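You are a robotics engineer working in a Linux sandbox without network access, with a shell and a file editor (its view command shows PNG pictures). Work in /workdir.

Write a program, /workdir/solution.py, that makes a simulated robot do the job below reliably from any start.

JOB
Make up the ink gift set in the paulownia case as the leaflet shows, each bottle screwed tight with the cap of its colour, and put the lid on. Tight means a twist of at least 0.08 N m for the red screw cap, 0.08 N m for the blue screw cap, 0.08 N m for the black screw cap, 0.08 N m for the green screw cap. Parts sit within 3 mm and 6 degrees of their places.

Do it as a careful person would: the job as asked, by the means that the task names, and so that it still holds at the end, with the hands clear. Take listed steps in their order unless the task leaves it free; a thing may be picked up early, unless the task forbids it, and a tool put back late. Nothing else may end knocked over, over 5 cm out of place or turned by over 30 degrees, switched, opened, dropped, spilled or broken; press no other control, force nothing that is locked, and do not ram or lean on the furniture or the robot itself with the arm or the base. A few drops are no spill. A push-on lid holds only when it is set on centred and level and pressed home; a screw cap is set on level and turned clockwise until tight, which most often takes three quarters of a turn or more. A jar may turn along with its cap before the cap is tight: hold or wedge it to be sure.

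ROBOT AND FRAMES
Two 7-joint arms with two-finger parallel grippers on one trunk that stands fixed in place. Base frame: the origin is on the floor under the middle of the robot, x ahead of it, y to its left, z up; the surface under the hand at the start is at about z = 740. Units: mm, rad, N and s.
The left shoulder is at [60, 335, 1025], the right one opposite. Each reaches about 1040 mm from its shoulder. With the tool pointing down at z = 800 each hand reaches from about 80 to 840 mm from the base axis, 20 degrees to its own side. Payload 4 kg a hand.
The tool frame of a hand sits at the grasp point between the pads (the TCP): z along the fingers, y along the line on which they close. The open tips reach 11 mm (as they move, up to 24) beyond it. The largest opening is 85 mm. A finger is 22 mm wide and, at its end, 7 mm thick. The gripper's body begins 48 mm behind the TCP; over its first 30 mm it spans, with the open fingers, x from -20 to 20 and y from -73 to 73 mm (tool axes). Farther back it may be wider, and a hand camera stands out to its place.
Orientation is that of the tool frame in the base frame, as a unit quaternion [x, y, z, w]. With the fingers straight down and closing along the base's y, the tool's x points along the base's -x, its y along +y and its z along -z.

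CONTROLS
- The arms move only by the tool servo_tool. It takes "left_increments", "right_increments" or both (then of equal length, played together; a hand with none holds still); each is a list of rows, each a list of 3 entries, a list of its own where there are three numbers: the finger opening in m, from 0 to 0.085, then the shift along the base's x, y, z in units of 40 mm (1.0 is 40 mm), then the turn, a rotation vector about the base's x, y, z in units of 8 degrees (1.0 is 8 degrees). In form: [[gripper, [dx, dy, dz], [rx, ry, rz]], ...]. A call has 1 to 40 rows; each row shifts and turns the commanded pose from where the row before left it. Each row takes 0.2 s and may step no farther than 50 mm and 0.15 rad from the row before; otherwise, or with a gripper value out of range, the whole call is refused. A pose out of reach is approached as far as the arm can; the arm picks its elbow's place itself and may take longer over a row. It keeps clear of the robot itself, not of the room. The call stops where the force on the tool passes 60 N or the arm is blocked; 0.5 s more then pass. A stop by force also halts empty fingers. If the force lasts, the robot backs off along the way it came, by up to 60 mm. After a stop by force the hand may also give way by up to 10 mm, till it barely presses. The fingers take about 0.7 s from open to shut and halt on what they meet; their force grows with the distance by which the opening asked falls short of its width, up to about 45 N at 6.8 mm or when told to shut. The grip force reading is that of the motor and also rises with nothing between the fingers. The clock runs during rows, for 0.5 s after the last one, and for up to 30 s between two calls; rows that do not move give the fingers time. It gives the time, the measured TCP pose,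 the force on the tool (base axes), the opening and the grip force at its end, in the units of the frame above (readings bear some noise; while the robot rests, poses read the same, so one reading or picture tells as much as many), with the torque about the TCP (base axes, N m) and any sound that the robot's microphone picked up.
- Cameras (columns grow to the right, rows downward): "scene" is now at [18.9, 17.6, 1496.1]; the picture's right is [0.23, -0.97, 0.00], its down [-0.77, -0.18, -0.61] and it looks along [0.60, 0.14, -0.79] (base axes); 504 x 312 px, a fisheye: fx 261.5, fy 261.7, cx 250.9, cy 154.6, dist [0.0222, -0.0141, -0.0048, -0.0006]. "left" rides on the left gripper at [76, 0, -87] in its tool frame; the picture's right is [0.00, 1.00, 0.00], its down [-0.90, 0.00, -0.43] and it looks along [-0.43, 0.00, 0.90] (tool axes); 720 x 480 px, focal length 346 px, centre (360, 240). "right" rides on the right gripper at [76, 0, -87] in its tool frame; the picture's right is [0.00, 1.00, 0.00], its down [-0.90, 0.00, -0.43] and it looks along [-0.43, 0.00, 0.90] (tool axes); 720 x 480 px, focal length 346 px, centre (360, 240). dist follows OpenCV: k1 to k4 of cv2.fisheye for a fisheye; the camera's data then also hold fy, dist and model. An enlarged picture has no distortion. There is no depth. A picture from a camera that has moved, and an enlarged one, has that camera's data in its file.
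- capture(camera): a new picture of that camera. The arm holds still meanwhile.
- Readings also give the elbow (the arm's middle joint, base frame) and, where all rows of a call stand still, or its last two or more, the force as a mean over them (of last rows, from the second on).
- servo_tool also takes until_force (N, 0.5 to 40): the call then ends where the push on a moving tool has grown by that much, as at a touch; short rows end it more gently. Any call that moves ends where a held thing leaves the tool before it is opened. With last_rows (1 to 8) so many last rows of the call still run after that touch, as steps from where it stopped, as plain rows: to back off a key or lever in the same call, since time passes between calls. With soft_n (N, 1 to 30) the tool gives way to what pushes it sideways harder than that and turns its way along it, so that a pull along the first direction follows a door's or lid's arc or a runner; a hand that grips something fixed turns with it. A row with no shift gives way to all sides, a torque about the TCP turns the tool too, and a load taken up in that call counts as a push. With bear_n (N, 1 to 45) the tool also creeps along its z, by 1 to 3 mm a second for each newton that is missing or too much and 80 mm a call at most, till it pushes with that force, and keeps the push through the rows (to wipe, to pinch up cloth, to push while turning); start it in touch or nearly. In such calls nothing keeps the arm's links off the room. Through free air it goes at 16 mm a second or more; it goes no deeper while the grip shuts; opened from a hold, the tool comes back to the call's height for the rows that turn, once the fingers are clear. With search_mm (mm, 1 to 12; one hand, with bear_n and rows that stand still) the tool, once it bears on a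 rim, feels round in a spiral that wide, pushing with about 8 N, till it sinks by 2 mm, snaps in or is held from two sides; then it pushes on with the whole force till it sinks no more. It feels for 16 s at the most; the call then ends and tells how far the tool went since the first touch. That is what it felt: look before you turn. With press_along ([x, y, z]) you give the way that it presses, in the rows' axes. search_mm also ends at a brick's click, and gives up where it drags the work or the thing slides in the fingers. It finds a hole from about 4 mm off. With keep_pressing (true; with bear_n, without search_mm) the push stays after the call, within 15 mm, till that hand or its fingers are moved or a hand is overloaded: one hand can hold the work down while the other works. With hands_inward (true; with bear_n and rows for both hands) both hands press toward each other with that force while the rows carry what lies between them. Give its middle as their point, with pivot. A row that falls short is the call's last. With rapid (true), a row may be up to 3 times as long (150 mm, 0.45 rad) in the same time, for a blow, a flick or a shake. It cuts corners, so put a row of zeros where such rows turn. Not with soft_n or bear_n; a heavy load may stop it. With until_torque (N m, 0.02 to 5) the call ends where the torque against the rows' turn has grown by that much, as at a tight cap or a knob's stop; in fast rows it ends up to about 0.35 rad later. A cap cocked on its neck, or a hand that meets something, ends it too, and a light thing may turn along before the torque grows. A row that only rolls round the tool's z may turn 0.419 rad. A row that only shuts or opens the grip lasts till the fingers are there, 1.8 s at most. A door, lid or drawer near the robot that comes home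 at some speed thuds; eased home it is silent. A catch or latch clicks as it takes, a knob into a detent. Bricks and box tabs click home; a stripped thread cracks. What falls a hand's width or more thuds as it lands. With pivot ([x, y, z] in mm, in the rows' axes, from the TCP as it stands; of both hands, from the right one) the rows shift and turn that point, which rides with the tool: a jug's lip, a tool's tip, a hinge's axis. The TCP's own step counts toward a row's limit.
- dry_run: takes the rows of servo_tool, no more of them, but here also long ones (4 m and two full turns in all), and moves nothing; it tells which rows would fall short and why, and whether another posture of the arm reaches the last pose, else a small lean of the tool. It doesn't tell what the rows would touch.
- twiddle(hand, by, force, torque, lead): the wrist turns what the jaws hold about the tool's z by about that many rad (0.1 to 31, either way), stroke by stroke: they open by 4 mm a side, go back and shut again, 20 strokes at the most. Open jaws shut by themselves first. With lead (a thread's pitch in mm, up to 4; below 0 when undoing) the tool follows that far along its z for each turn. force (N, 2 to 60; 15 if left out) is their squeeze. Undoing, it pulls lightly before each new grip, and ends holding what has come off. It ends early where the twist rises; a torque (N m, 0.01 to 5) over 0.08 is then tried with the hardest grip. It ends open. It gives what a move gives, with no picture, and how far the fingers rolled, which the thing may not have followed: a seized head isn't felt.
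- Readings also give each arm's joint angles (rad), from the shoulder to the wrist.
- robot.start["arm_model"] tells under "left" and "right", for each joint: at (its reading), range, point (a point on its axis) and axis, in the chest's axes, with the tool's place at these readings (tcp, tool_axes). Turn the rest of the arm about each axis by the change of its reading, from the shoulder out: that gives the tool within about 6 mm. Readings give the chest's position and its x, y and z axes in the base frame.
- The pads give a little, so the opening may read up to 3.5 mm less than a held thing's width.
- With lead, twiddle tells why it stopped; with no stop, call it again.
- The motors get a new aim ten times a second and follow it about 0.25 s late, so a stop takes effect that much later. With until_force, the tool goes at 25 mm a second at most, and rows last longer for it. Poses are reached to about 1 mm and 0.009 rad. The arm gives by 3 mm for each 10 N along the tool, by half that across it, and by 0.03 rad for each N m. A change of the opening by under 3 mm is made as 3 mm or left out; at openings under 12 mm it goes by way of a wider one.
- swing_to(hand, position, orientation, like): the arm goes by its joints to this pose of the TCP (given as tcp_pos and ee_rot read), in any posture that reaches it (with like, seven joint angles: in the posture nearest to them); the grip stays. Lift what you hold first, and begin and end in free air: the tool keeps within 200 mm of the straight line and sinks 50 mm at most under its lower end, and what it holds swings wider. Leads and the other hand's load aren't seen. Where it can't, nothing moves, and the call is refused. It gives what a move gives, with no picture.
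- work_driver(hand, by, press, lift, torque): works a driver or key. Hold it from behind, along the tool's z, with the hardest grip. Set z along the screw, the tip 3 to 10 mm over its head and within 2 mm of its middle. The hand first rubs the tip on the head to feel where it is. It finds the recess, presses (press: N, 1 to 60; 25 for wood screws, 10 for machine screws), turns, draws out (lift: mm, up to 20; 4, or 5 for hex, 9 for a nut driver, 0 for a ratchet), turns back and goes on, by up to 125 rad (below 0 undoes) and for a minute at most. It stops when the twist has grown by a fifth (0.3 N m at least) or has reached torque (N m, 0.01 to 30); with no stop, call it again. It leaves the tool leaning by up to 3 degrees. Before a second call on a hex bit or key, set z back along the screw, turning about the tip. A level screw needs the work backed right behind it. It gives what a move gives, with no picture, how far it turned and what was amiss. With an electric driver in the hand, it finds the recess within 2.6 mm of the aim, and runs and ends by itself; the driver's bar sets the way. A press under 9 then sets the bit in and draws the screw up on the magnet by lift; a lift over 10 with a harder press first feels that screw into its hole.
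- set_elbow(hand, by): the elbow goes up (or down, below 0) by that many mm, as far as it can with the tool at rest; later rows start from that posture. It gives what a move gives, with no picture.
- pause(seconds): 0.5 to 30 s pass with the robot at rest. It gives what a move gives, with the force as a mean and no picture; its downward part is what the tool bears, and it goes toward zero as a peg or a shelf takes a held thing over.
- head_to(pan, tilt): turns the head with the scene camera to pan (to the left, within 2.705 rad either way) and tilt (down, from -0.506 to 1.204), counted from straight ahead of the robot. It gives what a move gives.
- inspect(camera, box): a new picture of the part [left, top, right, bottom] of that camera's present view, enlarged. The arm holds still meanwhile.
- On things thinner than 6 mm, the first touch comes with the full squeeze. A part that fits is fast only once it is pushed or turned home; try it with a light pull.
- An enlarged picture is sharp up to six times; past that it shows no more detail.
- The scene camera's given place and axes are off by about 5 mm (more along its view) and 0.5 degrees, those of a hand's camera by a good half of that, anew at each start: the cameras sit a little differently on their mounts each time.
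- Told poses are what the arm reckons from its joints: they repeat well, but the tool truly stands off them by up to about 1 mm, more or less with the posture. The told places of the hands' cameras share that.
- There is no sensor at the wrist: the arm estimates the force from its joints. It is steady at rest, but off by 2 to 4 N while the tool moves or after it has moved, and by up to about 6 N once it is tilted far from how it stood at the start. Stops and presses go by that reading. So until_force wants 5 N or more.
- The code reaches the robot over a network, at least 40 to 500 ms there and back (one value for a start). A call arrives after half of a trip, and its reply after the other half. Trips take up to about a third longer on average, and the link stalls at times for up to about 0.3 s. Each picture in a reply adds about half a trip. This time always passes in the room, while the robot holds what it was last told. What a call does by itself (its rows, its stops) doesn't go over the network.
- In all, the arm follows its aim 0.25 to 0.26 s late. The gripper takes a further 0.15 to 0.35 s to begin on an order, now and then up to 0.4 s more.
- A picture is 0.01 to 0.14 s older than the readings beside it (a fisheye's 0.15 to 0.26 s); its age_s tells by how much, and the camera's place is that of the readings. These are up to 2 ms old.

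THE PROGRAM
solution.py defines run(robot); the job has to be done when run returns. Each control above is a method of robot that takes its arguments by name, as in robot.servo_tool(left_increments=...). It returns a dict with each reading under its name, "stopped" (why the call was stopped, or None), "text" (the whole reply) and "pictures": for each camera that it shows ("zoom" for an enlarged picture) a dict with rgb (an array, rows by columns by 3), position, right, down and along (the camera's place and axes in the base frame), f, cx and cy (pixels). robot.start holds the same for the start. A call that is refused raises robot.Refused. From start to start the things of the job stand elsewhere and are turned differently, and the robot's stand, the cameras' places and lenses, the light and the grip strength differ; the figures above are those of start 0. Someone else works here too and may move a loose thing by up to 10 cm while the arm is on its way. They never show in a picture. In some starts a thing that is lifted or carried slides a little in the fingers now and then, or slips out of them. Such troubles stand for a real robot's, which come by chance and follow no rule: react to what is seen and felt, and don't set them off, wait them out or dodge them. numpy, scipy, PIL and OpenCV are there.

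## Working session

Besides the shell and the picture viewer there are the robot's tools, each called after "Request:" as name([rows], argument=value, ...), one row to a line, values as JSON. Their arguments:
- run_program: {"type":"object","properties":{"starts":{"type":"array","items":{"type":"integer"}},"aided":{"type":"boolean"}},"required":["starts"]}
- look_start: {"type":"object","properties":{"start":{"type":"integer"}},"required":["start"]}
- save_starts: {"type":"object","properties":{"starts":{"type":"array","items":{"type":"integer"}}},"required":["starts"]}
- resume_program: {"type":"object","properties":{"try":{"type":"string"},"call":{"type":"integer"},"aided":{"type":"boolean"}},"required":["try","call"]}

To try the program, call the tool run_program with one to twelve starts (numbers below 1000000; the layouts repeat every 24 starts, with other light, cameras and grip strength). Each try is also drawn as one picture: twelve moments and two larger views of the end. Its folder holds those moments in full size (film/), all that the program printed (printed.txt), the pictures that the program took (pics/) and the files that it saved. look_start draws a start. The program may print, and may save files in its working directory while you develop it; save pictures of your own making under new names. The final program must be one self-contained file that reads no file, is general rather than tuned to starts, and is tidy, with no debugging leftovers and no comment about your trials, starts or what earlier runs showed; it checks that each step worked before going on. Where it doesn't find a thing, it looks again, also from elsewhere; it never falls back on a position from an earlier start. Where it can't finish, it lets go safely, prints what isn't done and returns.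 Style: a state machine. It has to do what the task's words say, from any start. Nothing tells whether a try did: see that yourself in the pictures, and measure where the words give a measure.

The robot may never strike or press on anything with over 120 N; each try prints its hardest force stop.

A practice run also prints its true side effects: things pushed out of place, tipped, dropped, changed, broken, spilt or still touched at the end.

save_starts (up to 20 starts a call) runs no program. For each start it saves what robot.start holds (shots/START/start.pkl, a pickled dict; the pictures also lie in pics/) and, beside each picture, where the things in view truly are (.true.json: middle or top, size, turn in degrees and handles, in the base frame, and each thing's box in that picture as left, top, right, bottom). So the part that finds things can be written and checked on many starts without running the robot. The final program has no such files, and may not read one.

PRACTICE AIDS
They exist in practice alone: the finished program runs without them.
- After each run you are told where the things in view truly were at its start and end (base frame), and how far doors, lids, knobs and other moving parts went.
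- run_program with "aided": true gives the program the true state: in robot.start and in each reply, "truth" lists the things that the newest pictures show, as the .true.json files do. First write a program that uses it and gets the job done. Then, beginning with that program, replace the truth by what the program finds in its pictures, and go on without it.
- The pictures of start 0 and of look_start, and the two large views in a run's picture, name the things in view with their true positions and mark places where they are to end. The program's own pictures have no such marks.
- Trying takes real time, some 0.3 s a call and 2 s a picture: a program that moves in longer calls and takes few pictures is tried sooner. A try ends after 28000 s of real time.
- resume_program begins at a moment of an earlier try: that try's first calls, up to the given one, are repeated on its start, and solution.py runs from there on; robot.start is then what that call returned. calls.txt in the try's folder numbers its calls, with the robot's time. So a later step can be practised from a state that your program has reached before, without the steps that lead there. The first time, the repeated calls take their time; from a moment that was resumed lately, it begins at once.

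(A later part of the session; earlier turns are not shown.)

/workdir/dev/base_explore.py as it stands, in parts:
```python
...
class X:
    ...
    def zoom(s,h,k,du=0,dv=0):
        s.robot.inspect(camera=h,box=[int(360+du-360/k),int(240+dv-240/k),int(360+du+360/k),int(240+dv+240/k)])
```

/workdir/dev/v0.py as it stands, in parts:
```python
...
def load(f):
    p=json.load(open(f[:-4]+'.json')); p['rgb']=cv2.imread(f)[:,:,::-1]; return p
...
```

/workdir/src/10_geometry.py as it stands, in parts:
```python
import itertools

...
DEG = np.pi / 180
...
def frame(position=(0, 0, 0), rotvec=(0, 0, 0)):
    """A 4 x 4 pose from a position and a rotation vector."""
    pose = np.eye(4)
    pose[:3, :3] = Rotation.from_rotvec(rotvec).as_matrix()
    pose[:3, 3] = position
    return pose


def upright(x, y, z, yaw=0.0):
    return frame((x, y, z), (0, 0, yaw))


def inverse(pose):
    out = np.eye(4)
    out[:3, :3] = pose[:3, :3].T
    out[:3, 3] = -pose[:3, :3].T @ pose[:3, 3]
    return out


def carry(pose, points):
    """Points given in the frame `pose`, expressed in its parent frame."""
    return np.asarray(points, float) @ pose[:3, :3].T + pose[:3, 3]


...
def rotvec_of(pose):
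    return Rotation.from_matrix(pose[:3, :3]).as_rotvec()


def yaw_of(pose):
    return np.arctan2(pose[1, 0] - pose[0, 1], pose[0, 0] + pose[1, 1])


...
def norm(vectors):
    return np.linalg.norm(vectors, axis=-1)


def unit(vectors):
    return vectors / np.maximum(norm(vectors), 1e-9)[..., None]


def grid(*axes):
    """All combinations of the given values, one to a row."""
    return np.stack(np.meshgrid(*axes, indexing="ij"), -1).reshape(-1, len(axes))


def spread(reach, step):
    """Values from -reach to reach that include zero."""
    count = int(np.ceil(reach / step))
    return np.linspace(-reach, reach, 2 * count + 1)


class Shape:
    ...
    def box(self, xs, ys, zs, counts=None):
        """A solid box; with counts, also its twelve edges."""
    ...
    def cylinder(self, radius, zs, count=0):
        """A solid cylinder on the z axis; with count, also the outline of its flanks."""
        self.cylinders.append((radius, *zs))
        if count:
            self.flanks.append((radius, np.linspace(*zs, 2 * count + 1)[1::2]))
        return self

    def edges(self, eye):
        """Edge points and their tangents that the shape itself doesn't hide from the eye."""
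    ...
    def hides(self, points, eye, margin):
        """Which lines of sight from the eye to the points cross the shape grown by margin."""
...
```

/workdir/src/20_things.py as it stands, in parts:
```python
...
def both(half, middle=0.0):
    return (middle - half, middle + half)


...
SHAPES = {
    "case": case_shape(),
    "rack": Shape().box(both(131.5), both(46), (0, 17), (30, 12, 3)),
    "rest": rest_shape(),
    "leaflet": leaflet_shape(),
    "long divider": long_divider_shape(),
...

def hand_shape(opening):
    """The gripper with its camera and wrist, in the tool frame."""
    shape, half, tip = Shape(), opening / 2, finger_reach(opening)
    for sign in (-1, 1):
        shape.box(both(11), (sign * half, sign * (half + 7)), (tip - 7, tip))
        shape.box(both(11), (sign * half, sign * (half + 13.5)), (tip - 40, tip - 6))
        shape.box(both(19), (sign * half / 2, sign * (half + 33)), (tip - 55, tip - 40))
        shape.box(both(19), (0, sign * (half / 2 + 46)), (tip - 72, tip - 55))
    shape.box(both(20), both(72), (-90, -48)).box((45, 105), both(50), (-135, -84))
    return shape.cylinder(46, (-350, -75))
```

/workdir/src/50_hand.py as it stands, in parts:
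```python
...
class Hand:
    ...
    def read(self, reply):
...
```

```bash
cd /workdir && cat dev/v0.py dev/mont.py && tail -50 solution.py && ls runs runs/008_start0 runs/008_start0/pics
```

```text
# first version of View, for measuring
exec(open('/workdir/src/10_geometry.py').read())
import json,glob
def load(f):
    p=json.load(open(f[:-4]+'.json')); p['rgb']=cv2.imread(f)[:,:,::-1]; return p
class View:
    def __init__(s,p,fix=np.eye(4)):
        s.rgb=np.ascontiguousarray(p['rgb']); s.f=p['f']; s.c=np.array([p['cx'],p['cy']])-0.5
        s.told=np.eye(4); s.told[:3,:3]=Rotation.from_matrix(np.c_[p['right'],p['down'],p['along']]).as_matrix(); s.told[:3,3]=p['position']
        s.pose=s.told@fix; s.img=cv2.GaussianBlur(s.rgb.astype('f'),(0,0),0.6)
    def project(s,P,pose=None):
        q=carry(inverse(s.pose if pose is None else pose),P); return s.c+s.f*q[...,:2]/q[...,2:]
    def on_level(s,uv,z):
        uv=np.array(uv,float); d=np.concatenate([(uv-s.c)/s.f,np.ones(uv.shape[:-1]+(1,))],-1)@s.pose[:3,:3].T
        return s.pose[:3,3]+d*((z-s.pose[2,3])/d[...,2:])
    def sample(s,uv): return cv2.remap(s.img,uv[...,0].astype('f'),uv[...,1].astype('f'),cv2.INTER_CUBIC,borderMode=cv2.BORDER_REPLICATE)
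def measure(v,P,T,R):
    uv=v.project(P); t=unit(v.project(P+T*0.1)-uv); n=t[:,::-1]*[1,-1]
    ss=np.arange(-R-1,R+1.01,0.5)
    pr=np.mean([v.sample(uv[:,None]+ss[None,:,None]*n[:,None]+k*t[:,None]) for k in (-2,-1,0,1,2)],0)
    g=norm(pr[:,2:]-pr[:,:-2]); s=ss[1:-1]
    pk=(g[:,1:-1]>=g[:,2:])&(g[:,1:-1]>=g[:,:-2])&(g[:,1:-1]>5)
    sc=np.where(pk,np.sqrt(g[:,1:-1])*np.exp(-(s[1:-1]/R)**2),0); i=sc.argmax(1)+1; a=np.arange(len(P))
    off=s[i]+0.25*(g[a,i-1]-g[a,i+1])/np.minimum(g[a,i-1]-2*g[a,i]+g[a,i+1],-1e-6)
    ok=(sc.max(1)>0)&(uv>4).all(1)&(uv<np.array(v.rgb.shape[1::-1])-5).all(1)
    return uv+off[:,None]*n,n,ok
def draw(v,pts,k=2,gamma=0.8):
    im=cv2.resize((255*(v.rgb[:,:,::-1]/255.)**gamma).astype(np.uint8),None,fx=k,fy=k,interpolation=cv2.INTER_CUBIC)
    for u in v.project(pts): cv2.circle(im,tuple(int(round(((x+.5)*k-.5)*16)) for x in u),16,(0,255,255),-1,cv2.LINE_AA,4)
    return im
MOUNT=np.eye(4); a=np.radians(25.5); MOUNT[:3,:3]=np.c_[[0,1,0],[-np.cos(a),0,-np.sin(a)],[-np.sin(a),0,np.cos(a)]]; MOUNT[:3,3]=[76.5,0,-86.7]
def grip(o):
    s=Shape()
    for sg in (-1,1):
        s.box((-12,12),(sg*o/2,sg*(o/2+15)),(-30,24-13*(o/85)**2.3)); s.box((-20,20),(sg*o/2*0.5,sg*75),(-100,-18))
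    return s
import sys,cv2,glob,numpy as np,os
# usage: mont.py out cols scale files...
out,cols,sc=sys.argv[1],int(sys.argv[2]),float(sys.argv[3]); fs=sys.argv[4:]
ims=[]
for f in fs:
    im=cv2.imread(f)
    if os.environ.get('FLIP'): im=im[::-1,::-1].copy()
    if os.environ.get('GAMMA'): im=(255*(im/255.)**float(os.environ['GAMMA'])).astype(np.uint8)
    W,H=int(720*sc),int(480*sc); k=min(W/im.shape[1],H/im.shape[0])
    im=cv2.resize(im,None,fx=k,fy=k,interpolation=cv2.INTER_AREA if k<1 else cv2.INTER_CUBIC)[:H,:W]
    c=np.zeros((H,W,3),np.uint8); c[:im.shape[0],:im.shape[1]]=im
    cv2.putText(c,os.path.basename(f)[:-4],(4,14),0,0.5,(0,255,255),1); ims.append(c)
while len(ims)%cols: ims.append(ims[0]*0)
cv2.imwrite(out,np.vstack([np.hstack(ims[i:i+cols]) for i in range(0,len(ims),cols)]))
            reply = self.robot.servo_tool(**{self.name + "_increments": rows}, **options)
            self.read(reply)
            if reply["stopped"]:
                self.aim = self.pose.copy()
                return False
        return True

    def move(self, *poses, pace=ROW_SHIFT, rest=0, **options):
        path = paced([self.aim, *poses], pace)
        return self.play(path + path[-1:] * rest, **options)

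        if opening != self.grip:
            self.grip = float(opening)
            self.play([self.aim])

    def route(self, goal, height):
        """Up to the height, across with the wrist kept within its range, and down to the goal."""
        yaws = self.present_heading(), self.unwound_heading(goal)
        ends = [np.r_[pose[:2, 3], max(height, pose[2, 3])] for pose in (self.aim, goal)]
        leans = lean_of(self.aim), lean_of(goal)
        poses = []
        for share in np.linspace(0, 1, 25):
            place, yaw, lean = (a + share * (b - a) for a, b in (ends, yaws, leans))
            poses.append(self.pulled_in(turned(pointing_down(place, yaw), lean, place)))
        return poses + [goal]

    def travel(self, goal, height):
        return self.move(*self.route(goal, height), rest=2)

    def park(self):
        place = PARK * (1, self.side, 1)
        self.travel(pointing_down(place, self.side * 90 * DEG), TABLE + 150)


def run(robot):
    H=[Hand(robot,n) for n in ('left','right')]
    def rep(h): print(h.name,np.round(h.pose[:3,3]-h.aim[:3,3],1),np.round(rotvec_of(h.pose@inverse(h.aim))/DEG,1),round(h.winding(h.aim)/DEG),h.last_joint,file=log)
    log=open('log.txt','w')
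    H.sort(key=lambda h:h.side*h.pose[1,3])
    for h in H: h.grip=12; h.park(); rep(h)
    robot.head_to(pan=-0.05,tilt=0.93)
    robot.inspect(camera='scene',box=[110,16,390,296])
    for h in H:
        for x,y,z,yaw in ((290,260,1050,0),(570,360,1030,8),(610,200,1010,-8)):
            h.travel(pointing_down((x,y*h.side,z),yaw*DEG*h.side),900); rep(h); robot.capture(camera=h.name)
        for yaw in (0,90,180,270):
            h.travel(pointing_down((560,-20,900),yaw*DEG*h.side),900); rep(h); robot.capture(camera=h.name)
        h.park(); rep(h)
    log.close()
runs:
002_start1
004_start1
005_start1
006_start1
007_start2
008_start0
008_start10
008_start11
008_start12
008_start16
008_start18
008_start22
008_start3
008_start8
008_start9

runs/008_start0:
calls.txt
film
film.png
log.txt
pics
printed.txt
solution.py

runs/008_start0/pics:
000_left.json
000_left.png
000_right.json
000_right.png
000_scene.json
000_scene.png
005_zoom.json
005_zoom.png
008_left.json
008_left.png
010_left.json
010_left.png
013_left.json
013_left.png
015_left.json
015_left.png
018_left.json
018_left.png
020_left.json
020_left.png
023_left.json
023_left.png
027_right.json
027_right.png
030_right.json
030_right.png
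032_right.json
032_right.png
034_right.json
034_right.png
037_right.json
037_right.png
039_right.json
039_right.png
042_right.json
042_right.png
```

```bash
cd /workdir && P=runs/008_start0/pics && python3 dev/mont.py view/a.png 3 0.75 $P/005_zoom.png $P/008_left.png $P/010_left.png $P/013_left.png $P/027_right.png $P/030_right.png $P/032_right.png $P/015_left.png $P/018_left.png && cat $P/005_zoom.json && cat $P/008_left.json && ls shots/0 shots/0/pics && python3 -c "
import json
for e in json.load(open('shots/0/pics/000_scene.true.json')): print(e)" | cut -c1-250
```

```text
{"position": [19.9, -3.8, 1494.8], "right": [-0.0497, -0.9988, 0.0], "down": [-0.8001, 0.0398, -0.5985], "along": [0.5978, -0.0298, -0.8011], "f": 380.4, "cx": 253.8, "cy": 248.7, "age_s": 0.166}{"position": [214.0, 258.8, 1136.5], "right": [-0.0054, 1.0, 0.0017], "down": [0.9035, 0.0043, 0.4286], "along": [0.4286, 0.0038, -0.9035], "f": 346.0, "cx": 360.0, "cy": 240.0, "age_s": 0.048}shots/0:
pics
start.pkl

shots/0/pics:
000_left.json
000_left.png
000_left.true.json
000_right.json
000_right.png
000_right.true.json
000_scene.json
000_scene.png
000_scene.true.json
time_s
things
```

View /workdir/view/a.png

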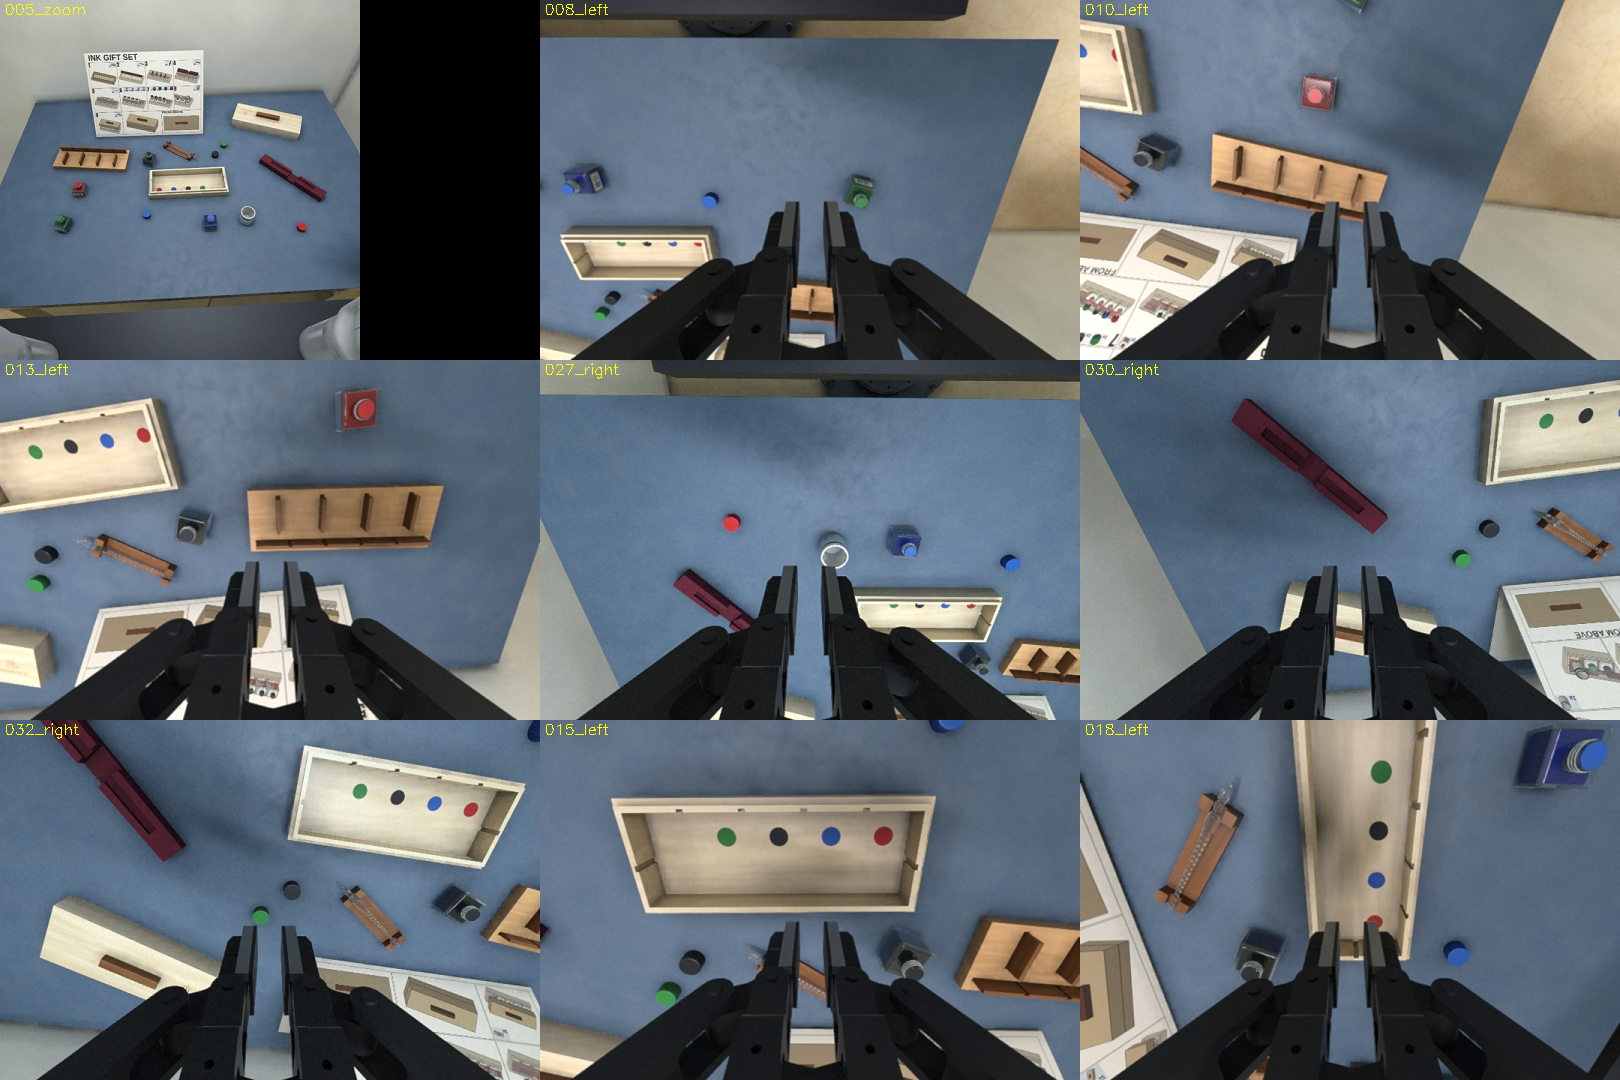

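```bash
cd /workdir && python3 - <<'E'
import cv2,glob,numpy as np
ims=[]
for k in (3,8,9,10,11,12,16,18,22):
    f=sorted(glob.glob(f'runs/008_start{k}/pics/*zoom.png'))[0]
    im=cv2.imread(f)[50:420]; cv2.putText(im,str(k),(4,14),0,0.5,(0,255,255),1); ims.append(im)
cv2.imwrite('view/a.png',np.vstack([np.hstack(ims[i:i+3]) for i in (0,3,6)]))
import json
for e in json.load(open('shots/0/pics/000_scene.true.json'))['things']: print(json.dumps(e)[:200])
E
```

```text
{"name": "long divider", "centre": [711.0, 288.0, 763.0], "size": [244.0, 5.0, 30.0], "yaw": -97.0, "tilt": 0, "foot_top_z": [748.0, 778.0], "box": [197, 112, 253, 130]}
{"name": "short divider", "centre": [677.0, 383.0, 763.0], "size": [48.0, 5.0, 30.0], "yaw": -7.0, "tilt": 0, "foot_top_z": [748.0, 778.0]}
{"name": "short divider", "centre": [664.0, 264.0, 763.0], "size": [48.0, 5.0, 30.0], "yaw": -7.0, "tilt": 0, "foot_top_z": [748.0, 778.0]}
{"name": "short divider", "centre": [657.0, 204.0, 763.0], "size": [48.0, 5.0, 30.0], "yaw": -7.0, "tilt": 0, "foot_top_z": [748.0, 778.0]}
{"name": "square red ink bottle", "centre": [543.0, 312.0, 765.0], "size": [43.0, 43.0, 51.0], "yaw": -92.0, "tilt": 0, "foot_top_z": [740.0, 791.0], "box": [198, 146, 214, 161]}
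{"name": "square blue ink bottle", "centre": [396.0, -108.0, 765.0], "size": [43.0, 43.0, 51.0], "yaw": 178.0, "tilt": 0, "foot_top_z": [740.0, 791.0], "box": [310, 203, 325, 222]}
{"name": "square black ink bottle", "centre": [660.0, 82.0, 765.0], "size": [43.0, 43.0, 51.0], "yaw": 67.0, "tilt": 0, "foot_top_z": [740.0, 791.0], "box": [266, 134, 282, 148]}
{"name": "square green ink bottle", "centre": [418.0, 340.0, 765.0], "size": [43.0, 43.0, 51.0], "yaw": -108.0, "tilt": 0, "foot_top_z": [740.0, 791.0], "box": [179, 172, 195, 188]}
{"name": "porcelain rinse cup", "centre": [408.0, -222.0, 764.0], "size": [42.0, 41.0, 48.0], "yaw": 169.0, "tilt": 0, "foot_top_z": [740.0, 788.0], "box": [344, 204, 361, 223]}
{"name": "flocked pen bed", "centre": [558.0, -406.0, 752.0], "size": [238.0, 33.0, 24.0], "yaw": -138.0, "tilt": 0, "foot_top_z": [740.0, 764.0], "box": [371, 159, 424, 216]}
{"name": "gift glass pen", "centre": [701.0, -34.0, 757.0], "size": [10.0, 10.0, 158.0], "yaw": -127.0, "tilt": 88, "foot_top_z": [749.0, 764.0], "box": [289, 126, 319, 150]}
{"name": "paulownia case lid", "centre": [835.0, -385.0, 766.0], "size": [260.0, 104.0, 52.0], "yaw": 68.0, "tilt": 0, "foot_top_z": [740.0, 792.0], "box": [355, 106, 416, 153]}
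{"name": "red screw cap", "centre": [369.0, -385.0, 748.0], "size": [25.0, 25.0, 16.0], "yaw": -126.0, "tilt": 0, "foot_top_z": [740.0, 756.0], "box": [390, 228, 400, 238]}
{"name": "blue screw cap", "centre": [439.0, 87.0, 748.0], "size": [25.0, 25.0, 16.0], "yaw": -161.0, "tilt": 0, "foot_top_z": [740.0, 756.0], "box": [256, 187, 264, 196]}
{"name": "black screw cap", "centre": [678.0, -159.0, 748.0], "size": [25.0, 25.0, 16.0], "yaw": 72.0, "tilt": 0, "foot_top_z": [740.0, 756.0]}
{"name": "green screw cap", "centre": [726.0, -198.0, 748.0], "size": [25.0, 25.0, 16.0], "yaw": -172.0, "tilt": 0, "foot_top_z": [740.0, 756.0]}
```

View /workdir/view/a.png

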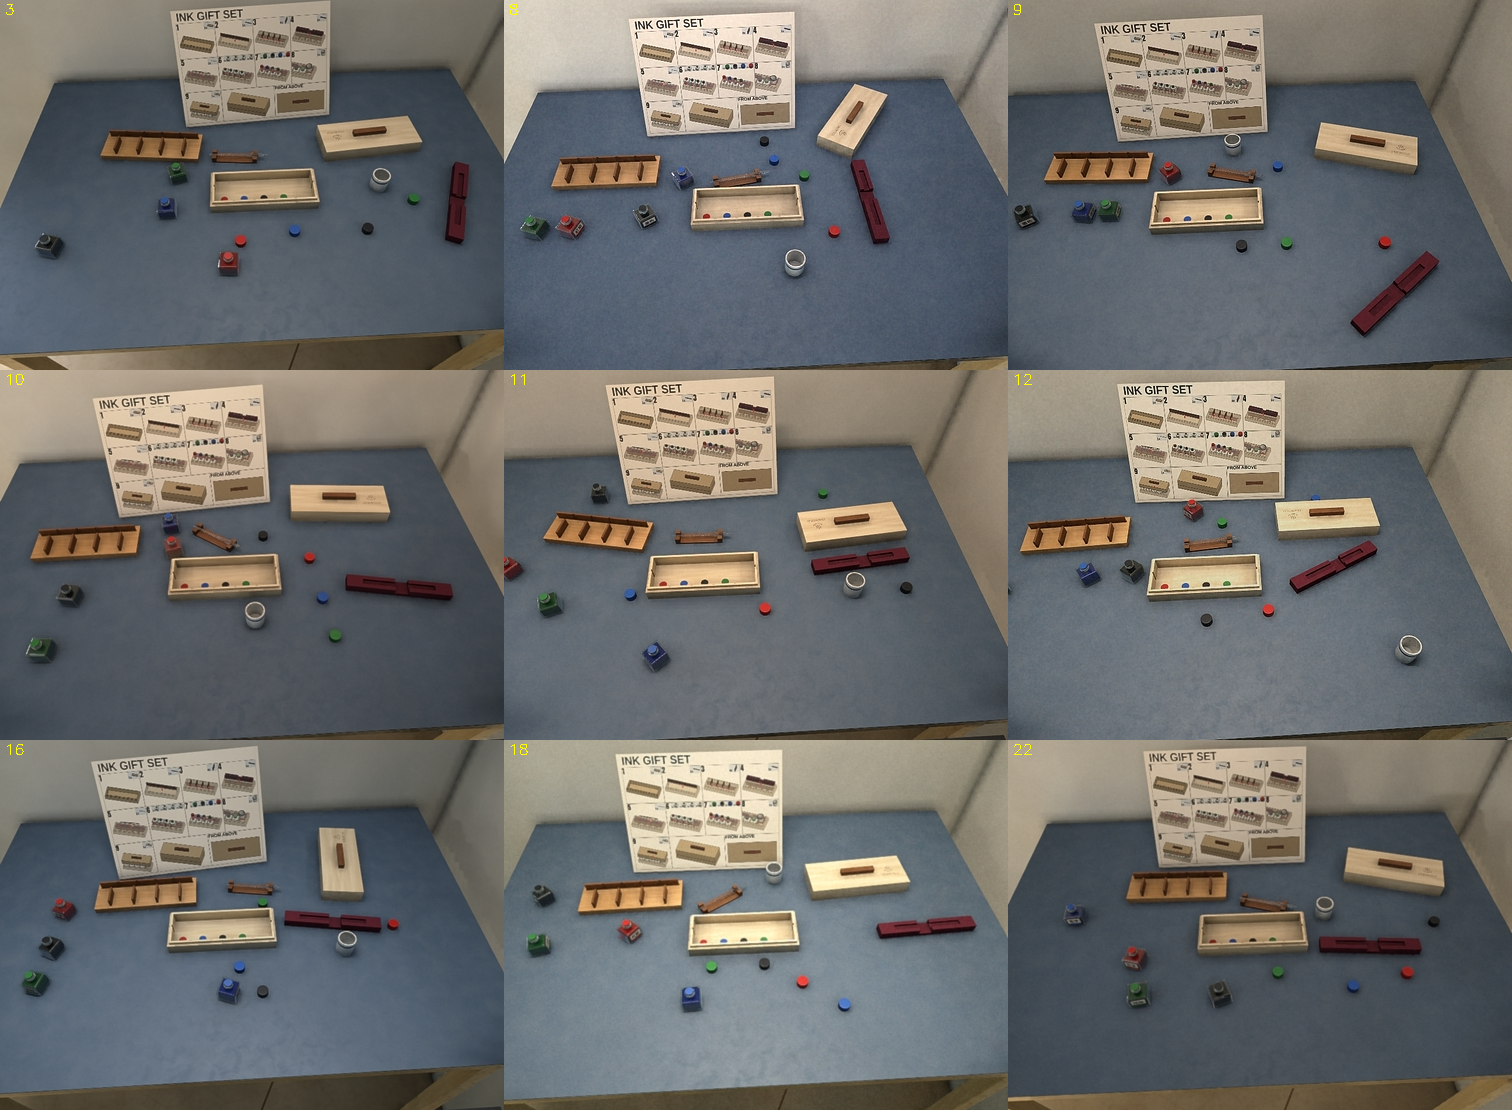

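```bash
cd /workdir && cat > src/30_seeing.py <<'E'
# ---------------------------------------------------------------- seeing edges

DIRECTIONS = 8


def slack(shift, degrees):
    """How far a pose may be off: along three axes and about them."""
    return np.r_[np.broadcast_to(shift, 3), np.broadcast_to(degrees, 3) * DEG]


def change(amounts):
    return frame(amounts[:3], amounts[3:])


class View:
    """A picture, the place of its camera, and what may stand in its way as (shape, pose)."""

    def __init__(self, picture, camera_error, hiders):
        axes = np.c_[picture["right"], picture["down"], picture["along"]]
        self.told = frame(picture["position"], rotvec_of(axes))
        self.pose = self.told @ camera_error
        self.focal, self.centre = picture["f"], np.array([picture["cx"], picture["cy"]]) - 0.5
        self.image = cv2.GaussianBlur(np.asarray(picture["rgb"], np.float32), (0, 0), 0.7)
        self.hiders = list(hiders)

    @property
    def eye(self):
        return self.pose[:3, 3]

    def project(self, points, camera=None):
        ahead = carry(inverse(self.pose if camera is None else camera), points)
        return self.centre + self.focal * ahead[..., :2] / np.maximum(ahead[..., 2:], 1.0)

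    def sample(self, pixels):
        return cv2.remap(self.image, pixels.astype(np.float32), None, cv2.INTER_CUBIC,
                         borderMode=cv2.BORDER_REPLICATE)

    def shows(self, points, others=()):
        """Which points lie in the picture with nothing known in front of them."""
        pixels = self.project(points)
        shown = ((pixels > 4) & (pixels < np.array(self.image.shape[1::-1]) - 5)).all(1)
        for shape, pose in [*self.hiders, *others]:
            back = inverse(pose)
            shown[shown] = ~shape.hides(carry(back, points[shown]), carry(back, self.eye), 1.0)
        return shown

    def outline(self, shape, pose, others):
        """The shape's edge points in view, their pixels, and the directions across the edges."""
        points, tangents = shape.edges(carry(inverse(pose), self.eye))
        shown = self.shows(carry(pose, points), others)
        points, tangents = points[shown], tangents[shown]
        pixels = self.project(carry(pose, points))
        along = unit(self.project(carry(pose, points + 0.1 * tangents)) - pixels)
        return points, pixels, along[:, ::-1] * (1, -1)

    @functools.cached_property
    def edge_maps(self):
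        """For each direction, how clearly an edge runs across it at each pixel, from 0 to 1."""
        light = cv2.GaussianBlur(self.image.mean(2), (0, 0), 3) + 25
        slopes = [cv2.Sobel(self.image, cv2.CV_32F, *order, scale=1 / 8) for order in ((1, 0), (0, 1))]
        xx, xy, yy = (np.einsum("ijk,ijk->ij", a, b) / light ** 2
                      for a, b in itertools.combinations_with_replacement(slopes, 2))
        maps = []
        for angle in np.arange(DIRECTIONS) * 2 * np.pi / DIRECTIONS:
            across = (xx - yy) * float(np.cos(angle)) + 2 * xy * float(np.sin(angle))
            strength = np.sqrt(np.maximum(cv2.GaussianBlur(across, (0, 0), 1.0), 0))
            maps.append(strength / (strength + 0.08))
        return np.pad(np.stack(maps)[:, 1:-1, 1:-1], ((0, 0), (1, 1), (1, 1)))

    def edginess(self, pixels, normals):
        direction = np.rint(np.arctan2(normals[:, 1], normals[:, 0]) / np.pi * DIRECTIONS).astype(int)
        spots = np.clip(np.rint(pixels), 0, np.array(self.image.shape[1::-1]) - 1).astype(np.int32)
        return self.edge_maps[direction % DIRECTIONS, spots[..., 1], spots[..., 0]]


class Match:
    """The edges found in one view within `reach` pixels of those of a shape."""

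    def __init__(self, view, shape, pose, reach, others=()):
        self.view = view
        self.points, self.pixels, self.normals = view.outline(shape, pose, others)
        self.found = np.zeros(len(self.points), bool)
        if not len(self.points):
            return
        steps = spread(reach + 1, 0.5)
        lines = self.pixels[:, None] + steps[:, None] * self.normals[:, None]
        along = self.normals[:, None, ::-1] * (1, -1)
        profile = np.mean([view.sample(lines + side * along) for side in range(-2, 3)], 0)
        slope = norm(profile[:, 2:] - profile[:, :-2]) / (profile.mean((1, 2))[:, None] + 25)
        before, middle, after = slope[:, :-2], slope[:, 1:-1], slope[:, 2:]
        peak = (middle >= before) & (middle > after) & (middle > 0.035)
        merit = peak * np.sqrt(middle) * np.exp(-(steps[2:-2] / reach) ** 2)
        offset = steps[2:-2] + 0.25 * (after - before) / np.maximum(2 * middle - before - after, 1e-6)
        self.found = peak.any(1)
        offset = np.take_along_axis(offset, merit.argmax(1)[:, None], 1)
        self.pixels = self.pixels + self.found[:, None] * offset * self.normals

    def errors(self, pose, camera=None):
        off = self.view.project(carry(pose, self.points), camera) - self.pixels
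        return (off * self.normals).sum(1)[self.found]


def settle(errors, guess):
    """Least squares that discounts outliers. Each unknown is expected within -1 and 1."""
    same = np.eye(len(guess))
    for _ in range(3):
        error = errors(guess)
        slope = np.stack([errors(guess + step) - error for step in 1e-3 * same]) / 1e-3
        weighed = slope / (1 + (error / 0.6) ** 2)
        guess = guess - np.linalg.solve(weighed @ slope.T + 4 * same, weighed @ error + 4 * guess)
    return guess


def rough_fit(shape, placed, views, others):
    """Tries poses all over the three widest ranges of the slack; gives the best as shares of it."""
    outlines = [view.outline(shape, placed(np.zeros(6)), others) for view in views]
    drifts = [np.stack([view.project(carry(placed(step), points)) - view.project(carry(placed(-step), points))
                        for step in np.eye(6) / 2]).astype(np.float32)
              for view, (points, _, _) in zip(views, outlines)]
    sweep = norm(np.concatenate(drifts, 1)).max(1, initial=0)
    wide = (sweep >= np.sort(sweep)[3]) & (sweep > 2)
    trials = grid(*[spread(1, max(1.5 / pixels, 0.08)) if tried else [0.0]
                    for pixels, tried in zip(sweep, wide)]).astype(np.float32)
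    merit = sum(view.edginess(pixels[::2].astype(np.float32) + np.tensordot(trials, drift[:, ::2], 1),
                              normals[::2]).sum(1)
                for view, (_, pixels, normals), drift in zip(views, outlines, drifts))
    return trials[np.argmax((merit + 1e-6) * (1 - 0.05 * norm(trials) ** 2))].astype(float)


def fit(shape, pose, views, play, pivot=None, others=()):
    """Lays the shape's edges on those in the views, moving it within `play` in the pivot's axes.

    Gives the pose and the share of its edges in view that the pictures bear out.
    """
    pivot = pose if pivot is None else pivot

    def placed(shares):
        return pivot @ change(shares * play) @ inverse(pivot) @ pose

    def errors(shares):
        moved = placed(shares)
        return np.concatenate([match.errors(moved) for match in matches])

    best = rough_fit(shape, placed, views, others)
    for reach in (4, 3, 2, 2):
        matches = [Match(view, shape, placed(best), reach, others) for view in views]
        best = settle(errors, best)
    expected = sum(len(match.points) for match in matches)
    return placed(best), (np.abs(errors(best)) < 1).sum() / max(expected, 12)


def calibrate(views, case):
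    """Finds how a camera sits on its mount, and the case, from views of it from several sides."""
    shape, mount, stand = SHAPES["case"], slack(7, 0.7), slack((30, 30, 0.1), (0.01, 0.01, 4))
    fits = [fit(shape, case, [view], slack((14, 14, 5), (0.5, 0.5, 2))) for view in views]
    matches = [Match(view, shape, pose, 2) for view, (pose, _) in zip(views, fits)]

    def errors(shares):
        error, moved = change(shares[:6] * mount), case @ change(shares[6:] * stand)
        return np.concatenate([match.errors(moved, match.view.told @ error) for match in matches])

    best = np.zeros(12)
    for leniency in (10, 3, 1):
        best = settle(lambda shares: errors(shares) / leniency, best)
    share = (np.abs(errors(best)) < 1).sum() / max(sum(len(match.points) for match in matches), 100)
    return change(best[:6] * mount), case @ change(best[6:] * stand), share


E
sed -i 's/^import itertools/import enum\nimport functools\nimport itertools/' src/10_geometry.py
cat > dev/lib.py <<'E'
# offline helpers: loads the sources and stored pictures
import glob,json,os,time,sys
for _f in sorted(glob.glob('/workdir/src/*.py')): exec(compile(open(_f).read(),_f,'exec'))
np.set_printoptions(precision=2,suppress=True,linewidth=170)
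def load(f):
    p=json.load(open(f[:-4]+'.json')); p['rgb']=np.ascontiguousarray(cv2.imread(f)[:,:,::-1]); return p
_M=np.eye(4); _a=np.radians(25.5); _M[:3,:3]=np.c_[[0,1,0],[-np.cos(_a),0,-np.sin(_a)],[-np.sin(_a),0,np.cos(_a)]]; _M[:3,3]=[76.3,0,-86.4]
def view_of(f,opening=12,err=np.eye(4)):
    v=View(load(f),err,[]); v.file=f
    if v.told[2,3]<1400: v.tool=v.told@inverse(_M); v.hiders=[(hand_shape(opening),v.tool)]
    return v
def canvas(v,k=2,gamma=0.75):
    return cv2.resize((255*(np.clip(v.image[:,:,::-1],0,255)/255.)**gamma).astype(np.uint8),None,fx=k,fy=k,interpolation=cv2.INTER_CUBIC)
def dots(im,px,k,col,r=1):
    for u in px: cv2.circle(im,tuple(int(round(((x+.5)*k-.5)*16)) for x in np.clip(u,-1e4,1e4)),int(16*r),col,-1,cv2.LINE_AA,4)
def overlay(v,shape,pose,k=2,im=None,others=()):
    im=canvas(v,k) if im is None else im
    m=Match(v,shape,pose,2,others); px=v.project(carry(pose,m.points)); ok=m.found.copy(); ok[m.found]=np.abs(m.errors(pose))<1
    dots(im,px[ok],k,(0,255,0)); dots(im,px[~ok],k,(0,0,255)); return im
def six(p): return np.r_[p[:3,3],rotvec_of(p)/DEG]
def xyw(p): return np.r_[p[:3,3],yaw_of(p)/DEG]
E
cat > dev/t_cal.py <<'E'
exec(open('/workdir/dev/lib.py').read())
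for k in (0,3,8,9,10,11,12,16,18,22):
    d=f'runs/008_start{k}/pics/'
    hv=view_of(glob.glob(d+'*zoom.png')[0])
    t=time.time()
    best=max((fit(SHAPES['case'],upright(x,y,740,-90*DEG),[hv],slack((25,25,.1),(.01,.01,2))) for x in (565,605) for y in (-50,0,50,100)),key=lambda r:r[1])
    print(k,xyw(best[0]),round(best[1],2),round(time.time()-t,1))
    for h in ('left','right'):
        vs=[view_of(f) for f in sorted(glob.glob(d+f'*{h}.png'))[-4:]]
        t=time.time(); e,c,s=calibrate(vs,best[0])
        per=[]
        for v in vs:
            v.pose=v.told@e; p,q=fit(SHAPES['case'],c,[v],slack(2,.3)); per.append(norm(p[:3,3]-c[:3,3]))
        print('   ',h,six(e),xyw(c),round(s,2),np.array(per),round(time.time()-t,1))
E
python3 dev/t_cal.py
```

```text
0 [547.42 -53.02 740.   -89.57] 0.85 0.1
    left [0. 0. 0. 0. 0. 0.] [547.42 -53.02 740.   -89.57] 0.0 [0. 0. 0. 0.] 0.2
    right [0. 0. 0. 0. 0. 0.] [547.42 -53.02 740.   -89.57] 0.0 [0. 0. 0. 0.] 0.2
3 [596.29 -56.24 740.   -89.73] 0.91 0.1
    left [0. 0. 0. 0. 0. 0.] [596.29 -56.24 740.   -89.73] 0.0 [0. 0. 0. 0.] 0.2
    right [0. 0. 0. 0. 0. 0.] [596.29 -56.24 740.   -89.73] 0.0 [0. 0. 0. 0.] 0.2
8 [545.58  -4.4  740.   -89.9 ] 0.97 0.1
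    left [0. 0. 0. 0. 0. 0.] [545.58  -4.4  740.   -89.9 ] 0.0 [0. 0. 0. 0.] 0.2
    right [0. 0. 0. 0. 0. 0.] [545.58  -4.4  740.   -89.9 ] 0.0 [0. 0. 0. 0.] 0.2
9 [543.33  97.26 740.   -89.83] 0.92 0.1
    left [0. 0. 0. 0. 0. 0.] [543.33  97.26 740.   -89.83] 0.0 [0. 0. 0. 0.] 0.2
    right [0. 0. 0. 0. 0. 0.] [543.33  97.26 740.   -89.83] 0.0 [0. 0. 0. 0.] 0.2
10 [548.36  37.45 740.   -89.65] 0.91 0.1
    left [0. 0. 0. 0. 0. 0.] [548.36  37.45 740.   -89.65] 0.0 [0. 0. 0. 0.] 0.2
    right [0. 0. 0. 0. 0. 0.] [548.36  37.45 740.   -89.65] 0.0 [0. 0. 0. 0.] 0.2
11 [558.15  97.95 740.   -89.58] 0.92 0.1
    left [0. 0. 0. 0. 0. 0.] [558.15  97.95 740.   -89.58] 0.0 [0. 0. 0. 0.] 0.2
    right [0. 0. 0. 0. 0. 0.] [558.15  97.95 740.   -89.58] 0.0 [0. 0. 0. 0.] 0.2
12 [552.65 102.04 740.   -89.56] 0.9 0.1
    left [0. 0. 0. 0. 0. 0.] [552.65 102.04 740.   -89.56] 0.0 [0. 0. 0. 0.] 0.2
    right [0. 0. 0. 0. 0. 0.] [552.65 102.04 740.   -89.56] 0.0 [0. 0. 0. 0.] 0.2
16 [597.72  44.74 740.   -89.36] 0.89 0.1
    left [0. 0. 0. 0. 0. 0.] [597.72  44.74 740.   -89.36] 0.0 [0. 0. 0. 0.] 0.2
    right [0. 0. 0. 0. 0. 0.] [597.72  44.74 740.   -89.36] 0.0 [0. 0. 0. 0.] 0.2
18 [589.14   2.7  740.   -89.8 ] 0.81 0.1
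    left [0. 0. 0. 0. 0. 0.] [589.14   2.7  740.   -89.8 ] 0.0 [0. 0. 0. 0.] 0.2
    right [0. 0. 0. 0. 0. 0.] [589.14   2.7  740.   -89.8 ] 0.0 [0. 0. 0. 0.] 0.2
22 [585.33  -8.43 740.   -90.15] 0.92 0.1
    left [0. 0. 0. 0. 0. 0.] [585.33  -8.43 740.   -90.15] 0.0 [0. 0. 0. 0.] 0.2
    right [0. 0. 0. 0. 0. 0.] [585.33  -8.43 740.   -90.15] 0.0 [0. 0. 0. 0.] 0.2
```

```bash
cd /workdir && python3 - <<'E'
s=open('src/20_things.py').read()
s=s.replace('''def hand_shape(opening):
    """The gripper with its camera and wrist, in the tool frame."""''','''def gripper_shape(opening):
    """The gripper in the tool frame."""''')
s=s.replace('''    shape.box(both(20), both(72), (-90, -48)).box((45, 105), both(50), (-135, -84))
    return shape.cylinder(46, (-350, -75))
''','''    return shape.box(both(20), both(72), (-90, -48))


def hand_shape(opening):
    """The gripper with its camera and the wrist."""
    return gripper_shape(opening).box((45, 105), both(50), (-135, -80)).cylinder(46, (-350, -75))
''')
open('src/20_things.py','w').write(s)
E
sed -i 's/hand_shape(opening),v.tool/gripper_shape(opening),v.tool/' dev/lib.py; python3 dev/t_cal.py
```

```text
0 [547.42 -53.02 740.   -89.57] 0.85 0.1
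    left [-0.61  2.57 -4.51  0.14 -0.09 -0.02] [550.16 -51.15 740.   -89.9 ] 0.96 [0.09 0.14 0.11 0.41] 0.4
    right [-0.37  0.73 -1.33  0.09  0.12 -0.01] [549.06 -49.48 740.   -90.39] 0.95 [0.48 0.15 0.22 0.66] 0.3
3 [596.29 -56.24 740.   -89.73] 0.91 0.1
    left [-0.98  0.42 -2.08  0.04  0.05 -0.04] [599.44 -51.23 740.   -90.19] 0.98 [0.1  0.26 0.11 0.1 ] 0.3
    right [ 1.45 -0.28 -2.98 -0.27 -0.15 -0.08] [600.02 -51.23 740.   -90.13] 0.98 [0.14 0.26 0.08 0.15] 0.3
8 [545.58  -4.4  740.   -89.9 ] 0.97 0.1
    left [ 1.28 -0.13  1.55  0.15  0.26 -0.01] [550.65   0.06 740.   -89.93] 0.94 [0.62 0.33 0.24 0.2 ] 0.3
    right [-2.01  0.2   3.88  0.13  0.22  0.15] [549.41  -0.56 740.   -90.04] 0.97 [0.2  0.3  0.06 0.35] 0.3
9 [543.33  97.26 740.   -89.83] 0.92 0.1
    left [ 0.72  1.28  0.87  0.16  0.09 -0.01] [550.9   99.32 740.   -90.08] 0.97 [0.03 0.22 0.19 0.22] 0.3
    right [ 1.64 -4.31  4.19 -0.09  0.61  0.22] [549.71 100.54 740.   -90.32] 0.5 [3.95 1.53 1.11 2.45] 0.3
10 [548.36  37.45 740.   -89.65] 0.91 0.1
    left [ 0.93  0.97  2.24 -0.09  0.01 -0.01] [550.32  50.71 740.   -90.19] 0.97 [0.06 0.09 0.13 0.15] 0.3
    right [ 1.01  0.42  3.53  0.18 -0.06 -0.07] [550.35  50.12 740.   -90.05] 0.98 [0.11 0.11 0.06 0.08] 0.3
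11 [558.15  97.95 740.   -89.58] 0.92 0.1
    left [-1.26  1.18 -1.38 -0.15  0.02  0.04] [550.64  99.36 740.   -89.92] 0.99 [0.08 0.1  0.07 0.14] 0.3
    right [-2.84 -2.46 -3.39  0.21 -0.16 -0.06] [550.34  99.78 740.   -89.85] 0.98 [0.1  0.27 0.28 0.14] 0.3
12 [552.65 102.04 740.   -89.56] 0.9 0.1
    left [ 2.48 -1.23 -2.39 -0.16 -0.05 -0.13] [547.79 100.48 740.   -89.84] 0.95 [0.46 0.22 0.14 0.5 ] 0.3
    right [-0.26  0.62 -1.77 -0.44  0.32  0.11] [551.48  96.48 740.   -90.49] 0.35 [2.89 5.11 5.05 3.12] 0.3
16 [597.72  44.74 740.   -89.36] 0.89 0.1
    left [-0.13  3.63  2.53 -0.05 -0.07 -0.07] [600.42  50.39 740.   -89.88] 0.97 [0.11 0.27 0.06 0.11] 0.3
    right [ 0.4   2.03 -2.54 -0.14  0.17  0.09] [600.14  50.54 740.   -89.92] 0.95 [0.14 0.27 0.24 0.33] 0.3
18 [589.14   2.7  740.   -89.8 ] 0.81 0.1
    left [ 1.57 -0.68  1.79 -0.23 -0.09 -0.09] [599.36  -0.07 740.   -90.14] 0.9 [0.1  0.18 0.09 0.23] 0.3
    right [ 1.92  1.29 -2.66 -0.03  0.05 -0.01] [599.81  -0.97 740.   -90.16] 0.93 [0.1  0.2  0.09 0.05] 0.3
22 [585.33  -8.43 740.   -90.15] 0.92 0.1
    left [-2.79  1.85 -4.43  0.24 -0.2  -0.06] [600.63   0.48 740.   -89.95] 0.67 [0.09 0.32 0.21 0.5 ] 0.3
    right [ 1.63  2.49 -3.8  -0.13 -0.09 -0.05] [599.35   0.09 740.   -89.68] 0.96 [0.37 0.25 0.16 0.3 ] 0.3
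```

```bash
cd /workdir && cat > dev/t2.py <<'E'
exec(open('/workdir/dev/lib.py').read())
ims=[]
for k,h,c in ((22,'left',(600,0)),(12,'right',(552,102))):
    d=f'runs/008_start{k}/pics/'
    vs=[view_of(f) for f in sorted(glob.glob(d+f'*{h}.png'))[-4:]]
    for v in vs:
        p,q=fit(SHAPES['case'],upright(*c,740,-90*DEG),[v],slack((14, 14, 5), (0.5, 0.5, 2))); print(xyw(p),q)
        ims.append(overlay(v,SHAPES['case'],p,1))
cv2.imwrite('view/a.png',np.vstack([np.hstack(ims[i:i+2]) for i in (0,4,6)]))
E
python3 dev/t2.py
```

```text
[601.87   4.32 735.81 -89.98] 0.9480968858131488
[596.65   1.73 735.26 -89.93] 0.9919678714859438
[599.43  -3.23 735.12 -89.91] 0.9605633802816902
[604.4   -0.27 735.72 -89.91] 0.9812206572769953
[550.69  94.7  735.55 -89.92] 0.71
[550.04  98.89 732.66 -90.04] 0.9880239520958084
[554.15  95.73 739.69 -89.92] 0.5759493670886076
[551.42 100.57 733.08 -90.03] 0.9666666666666667
```

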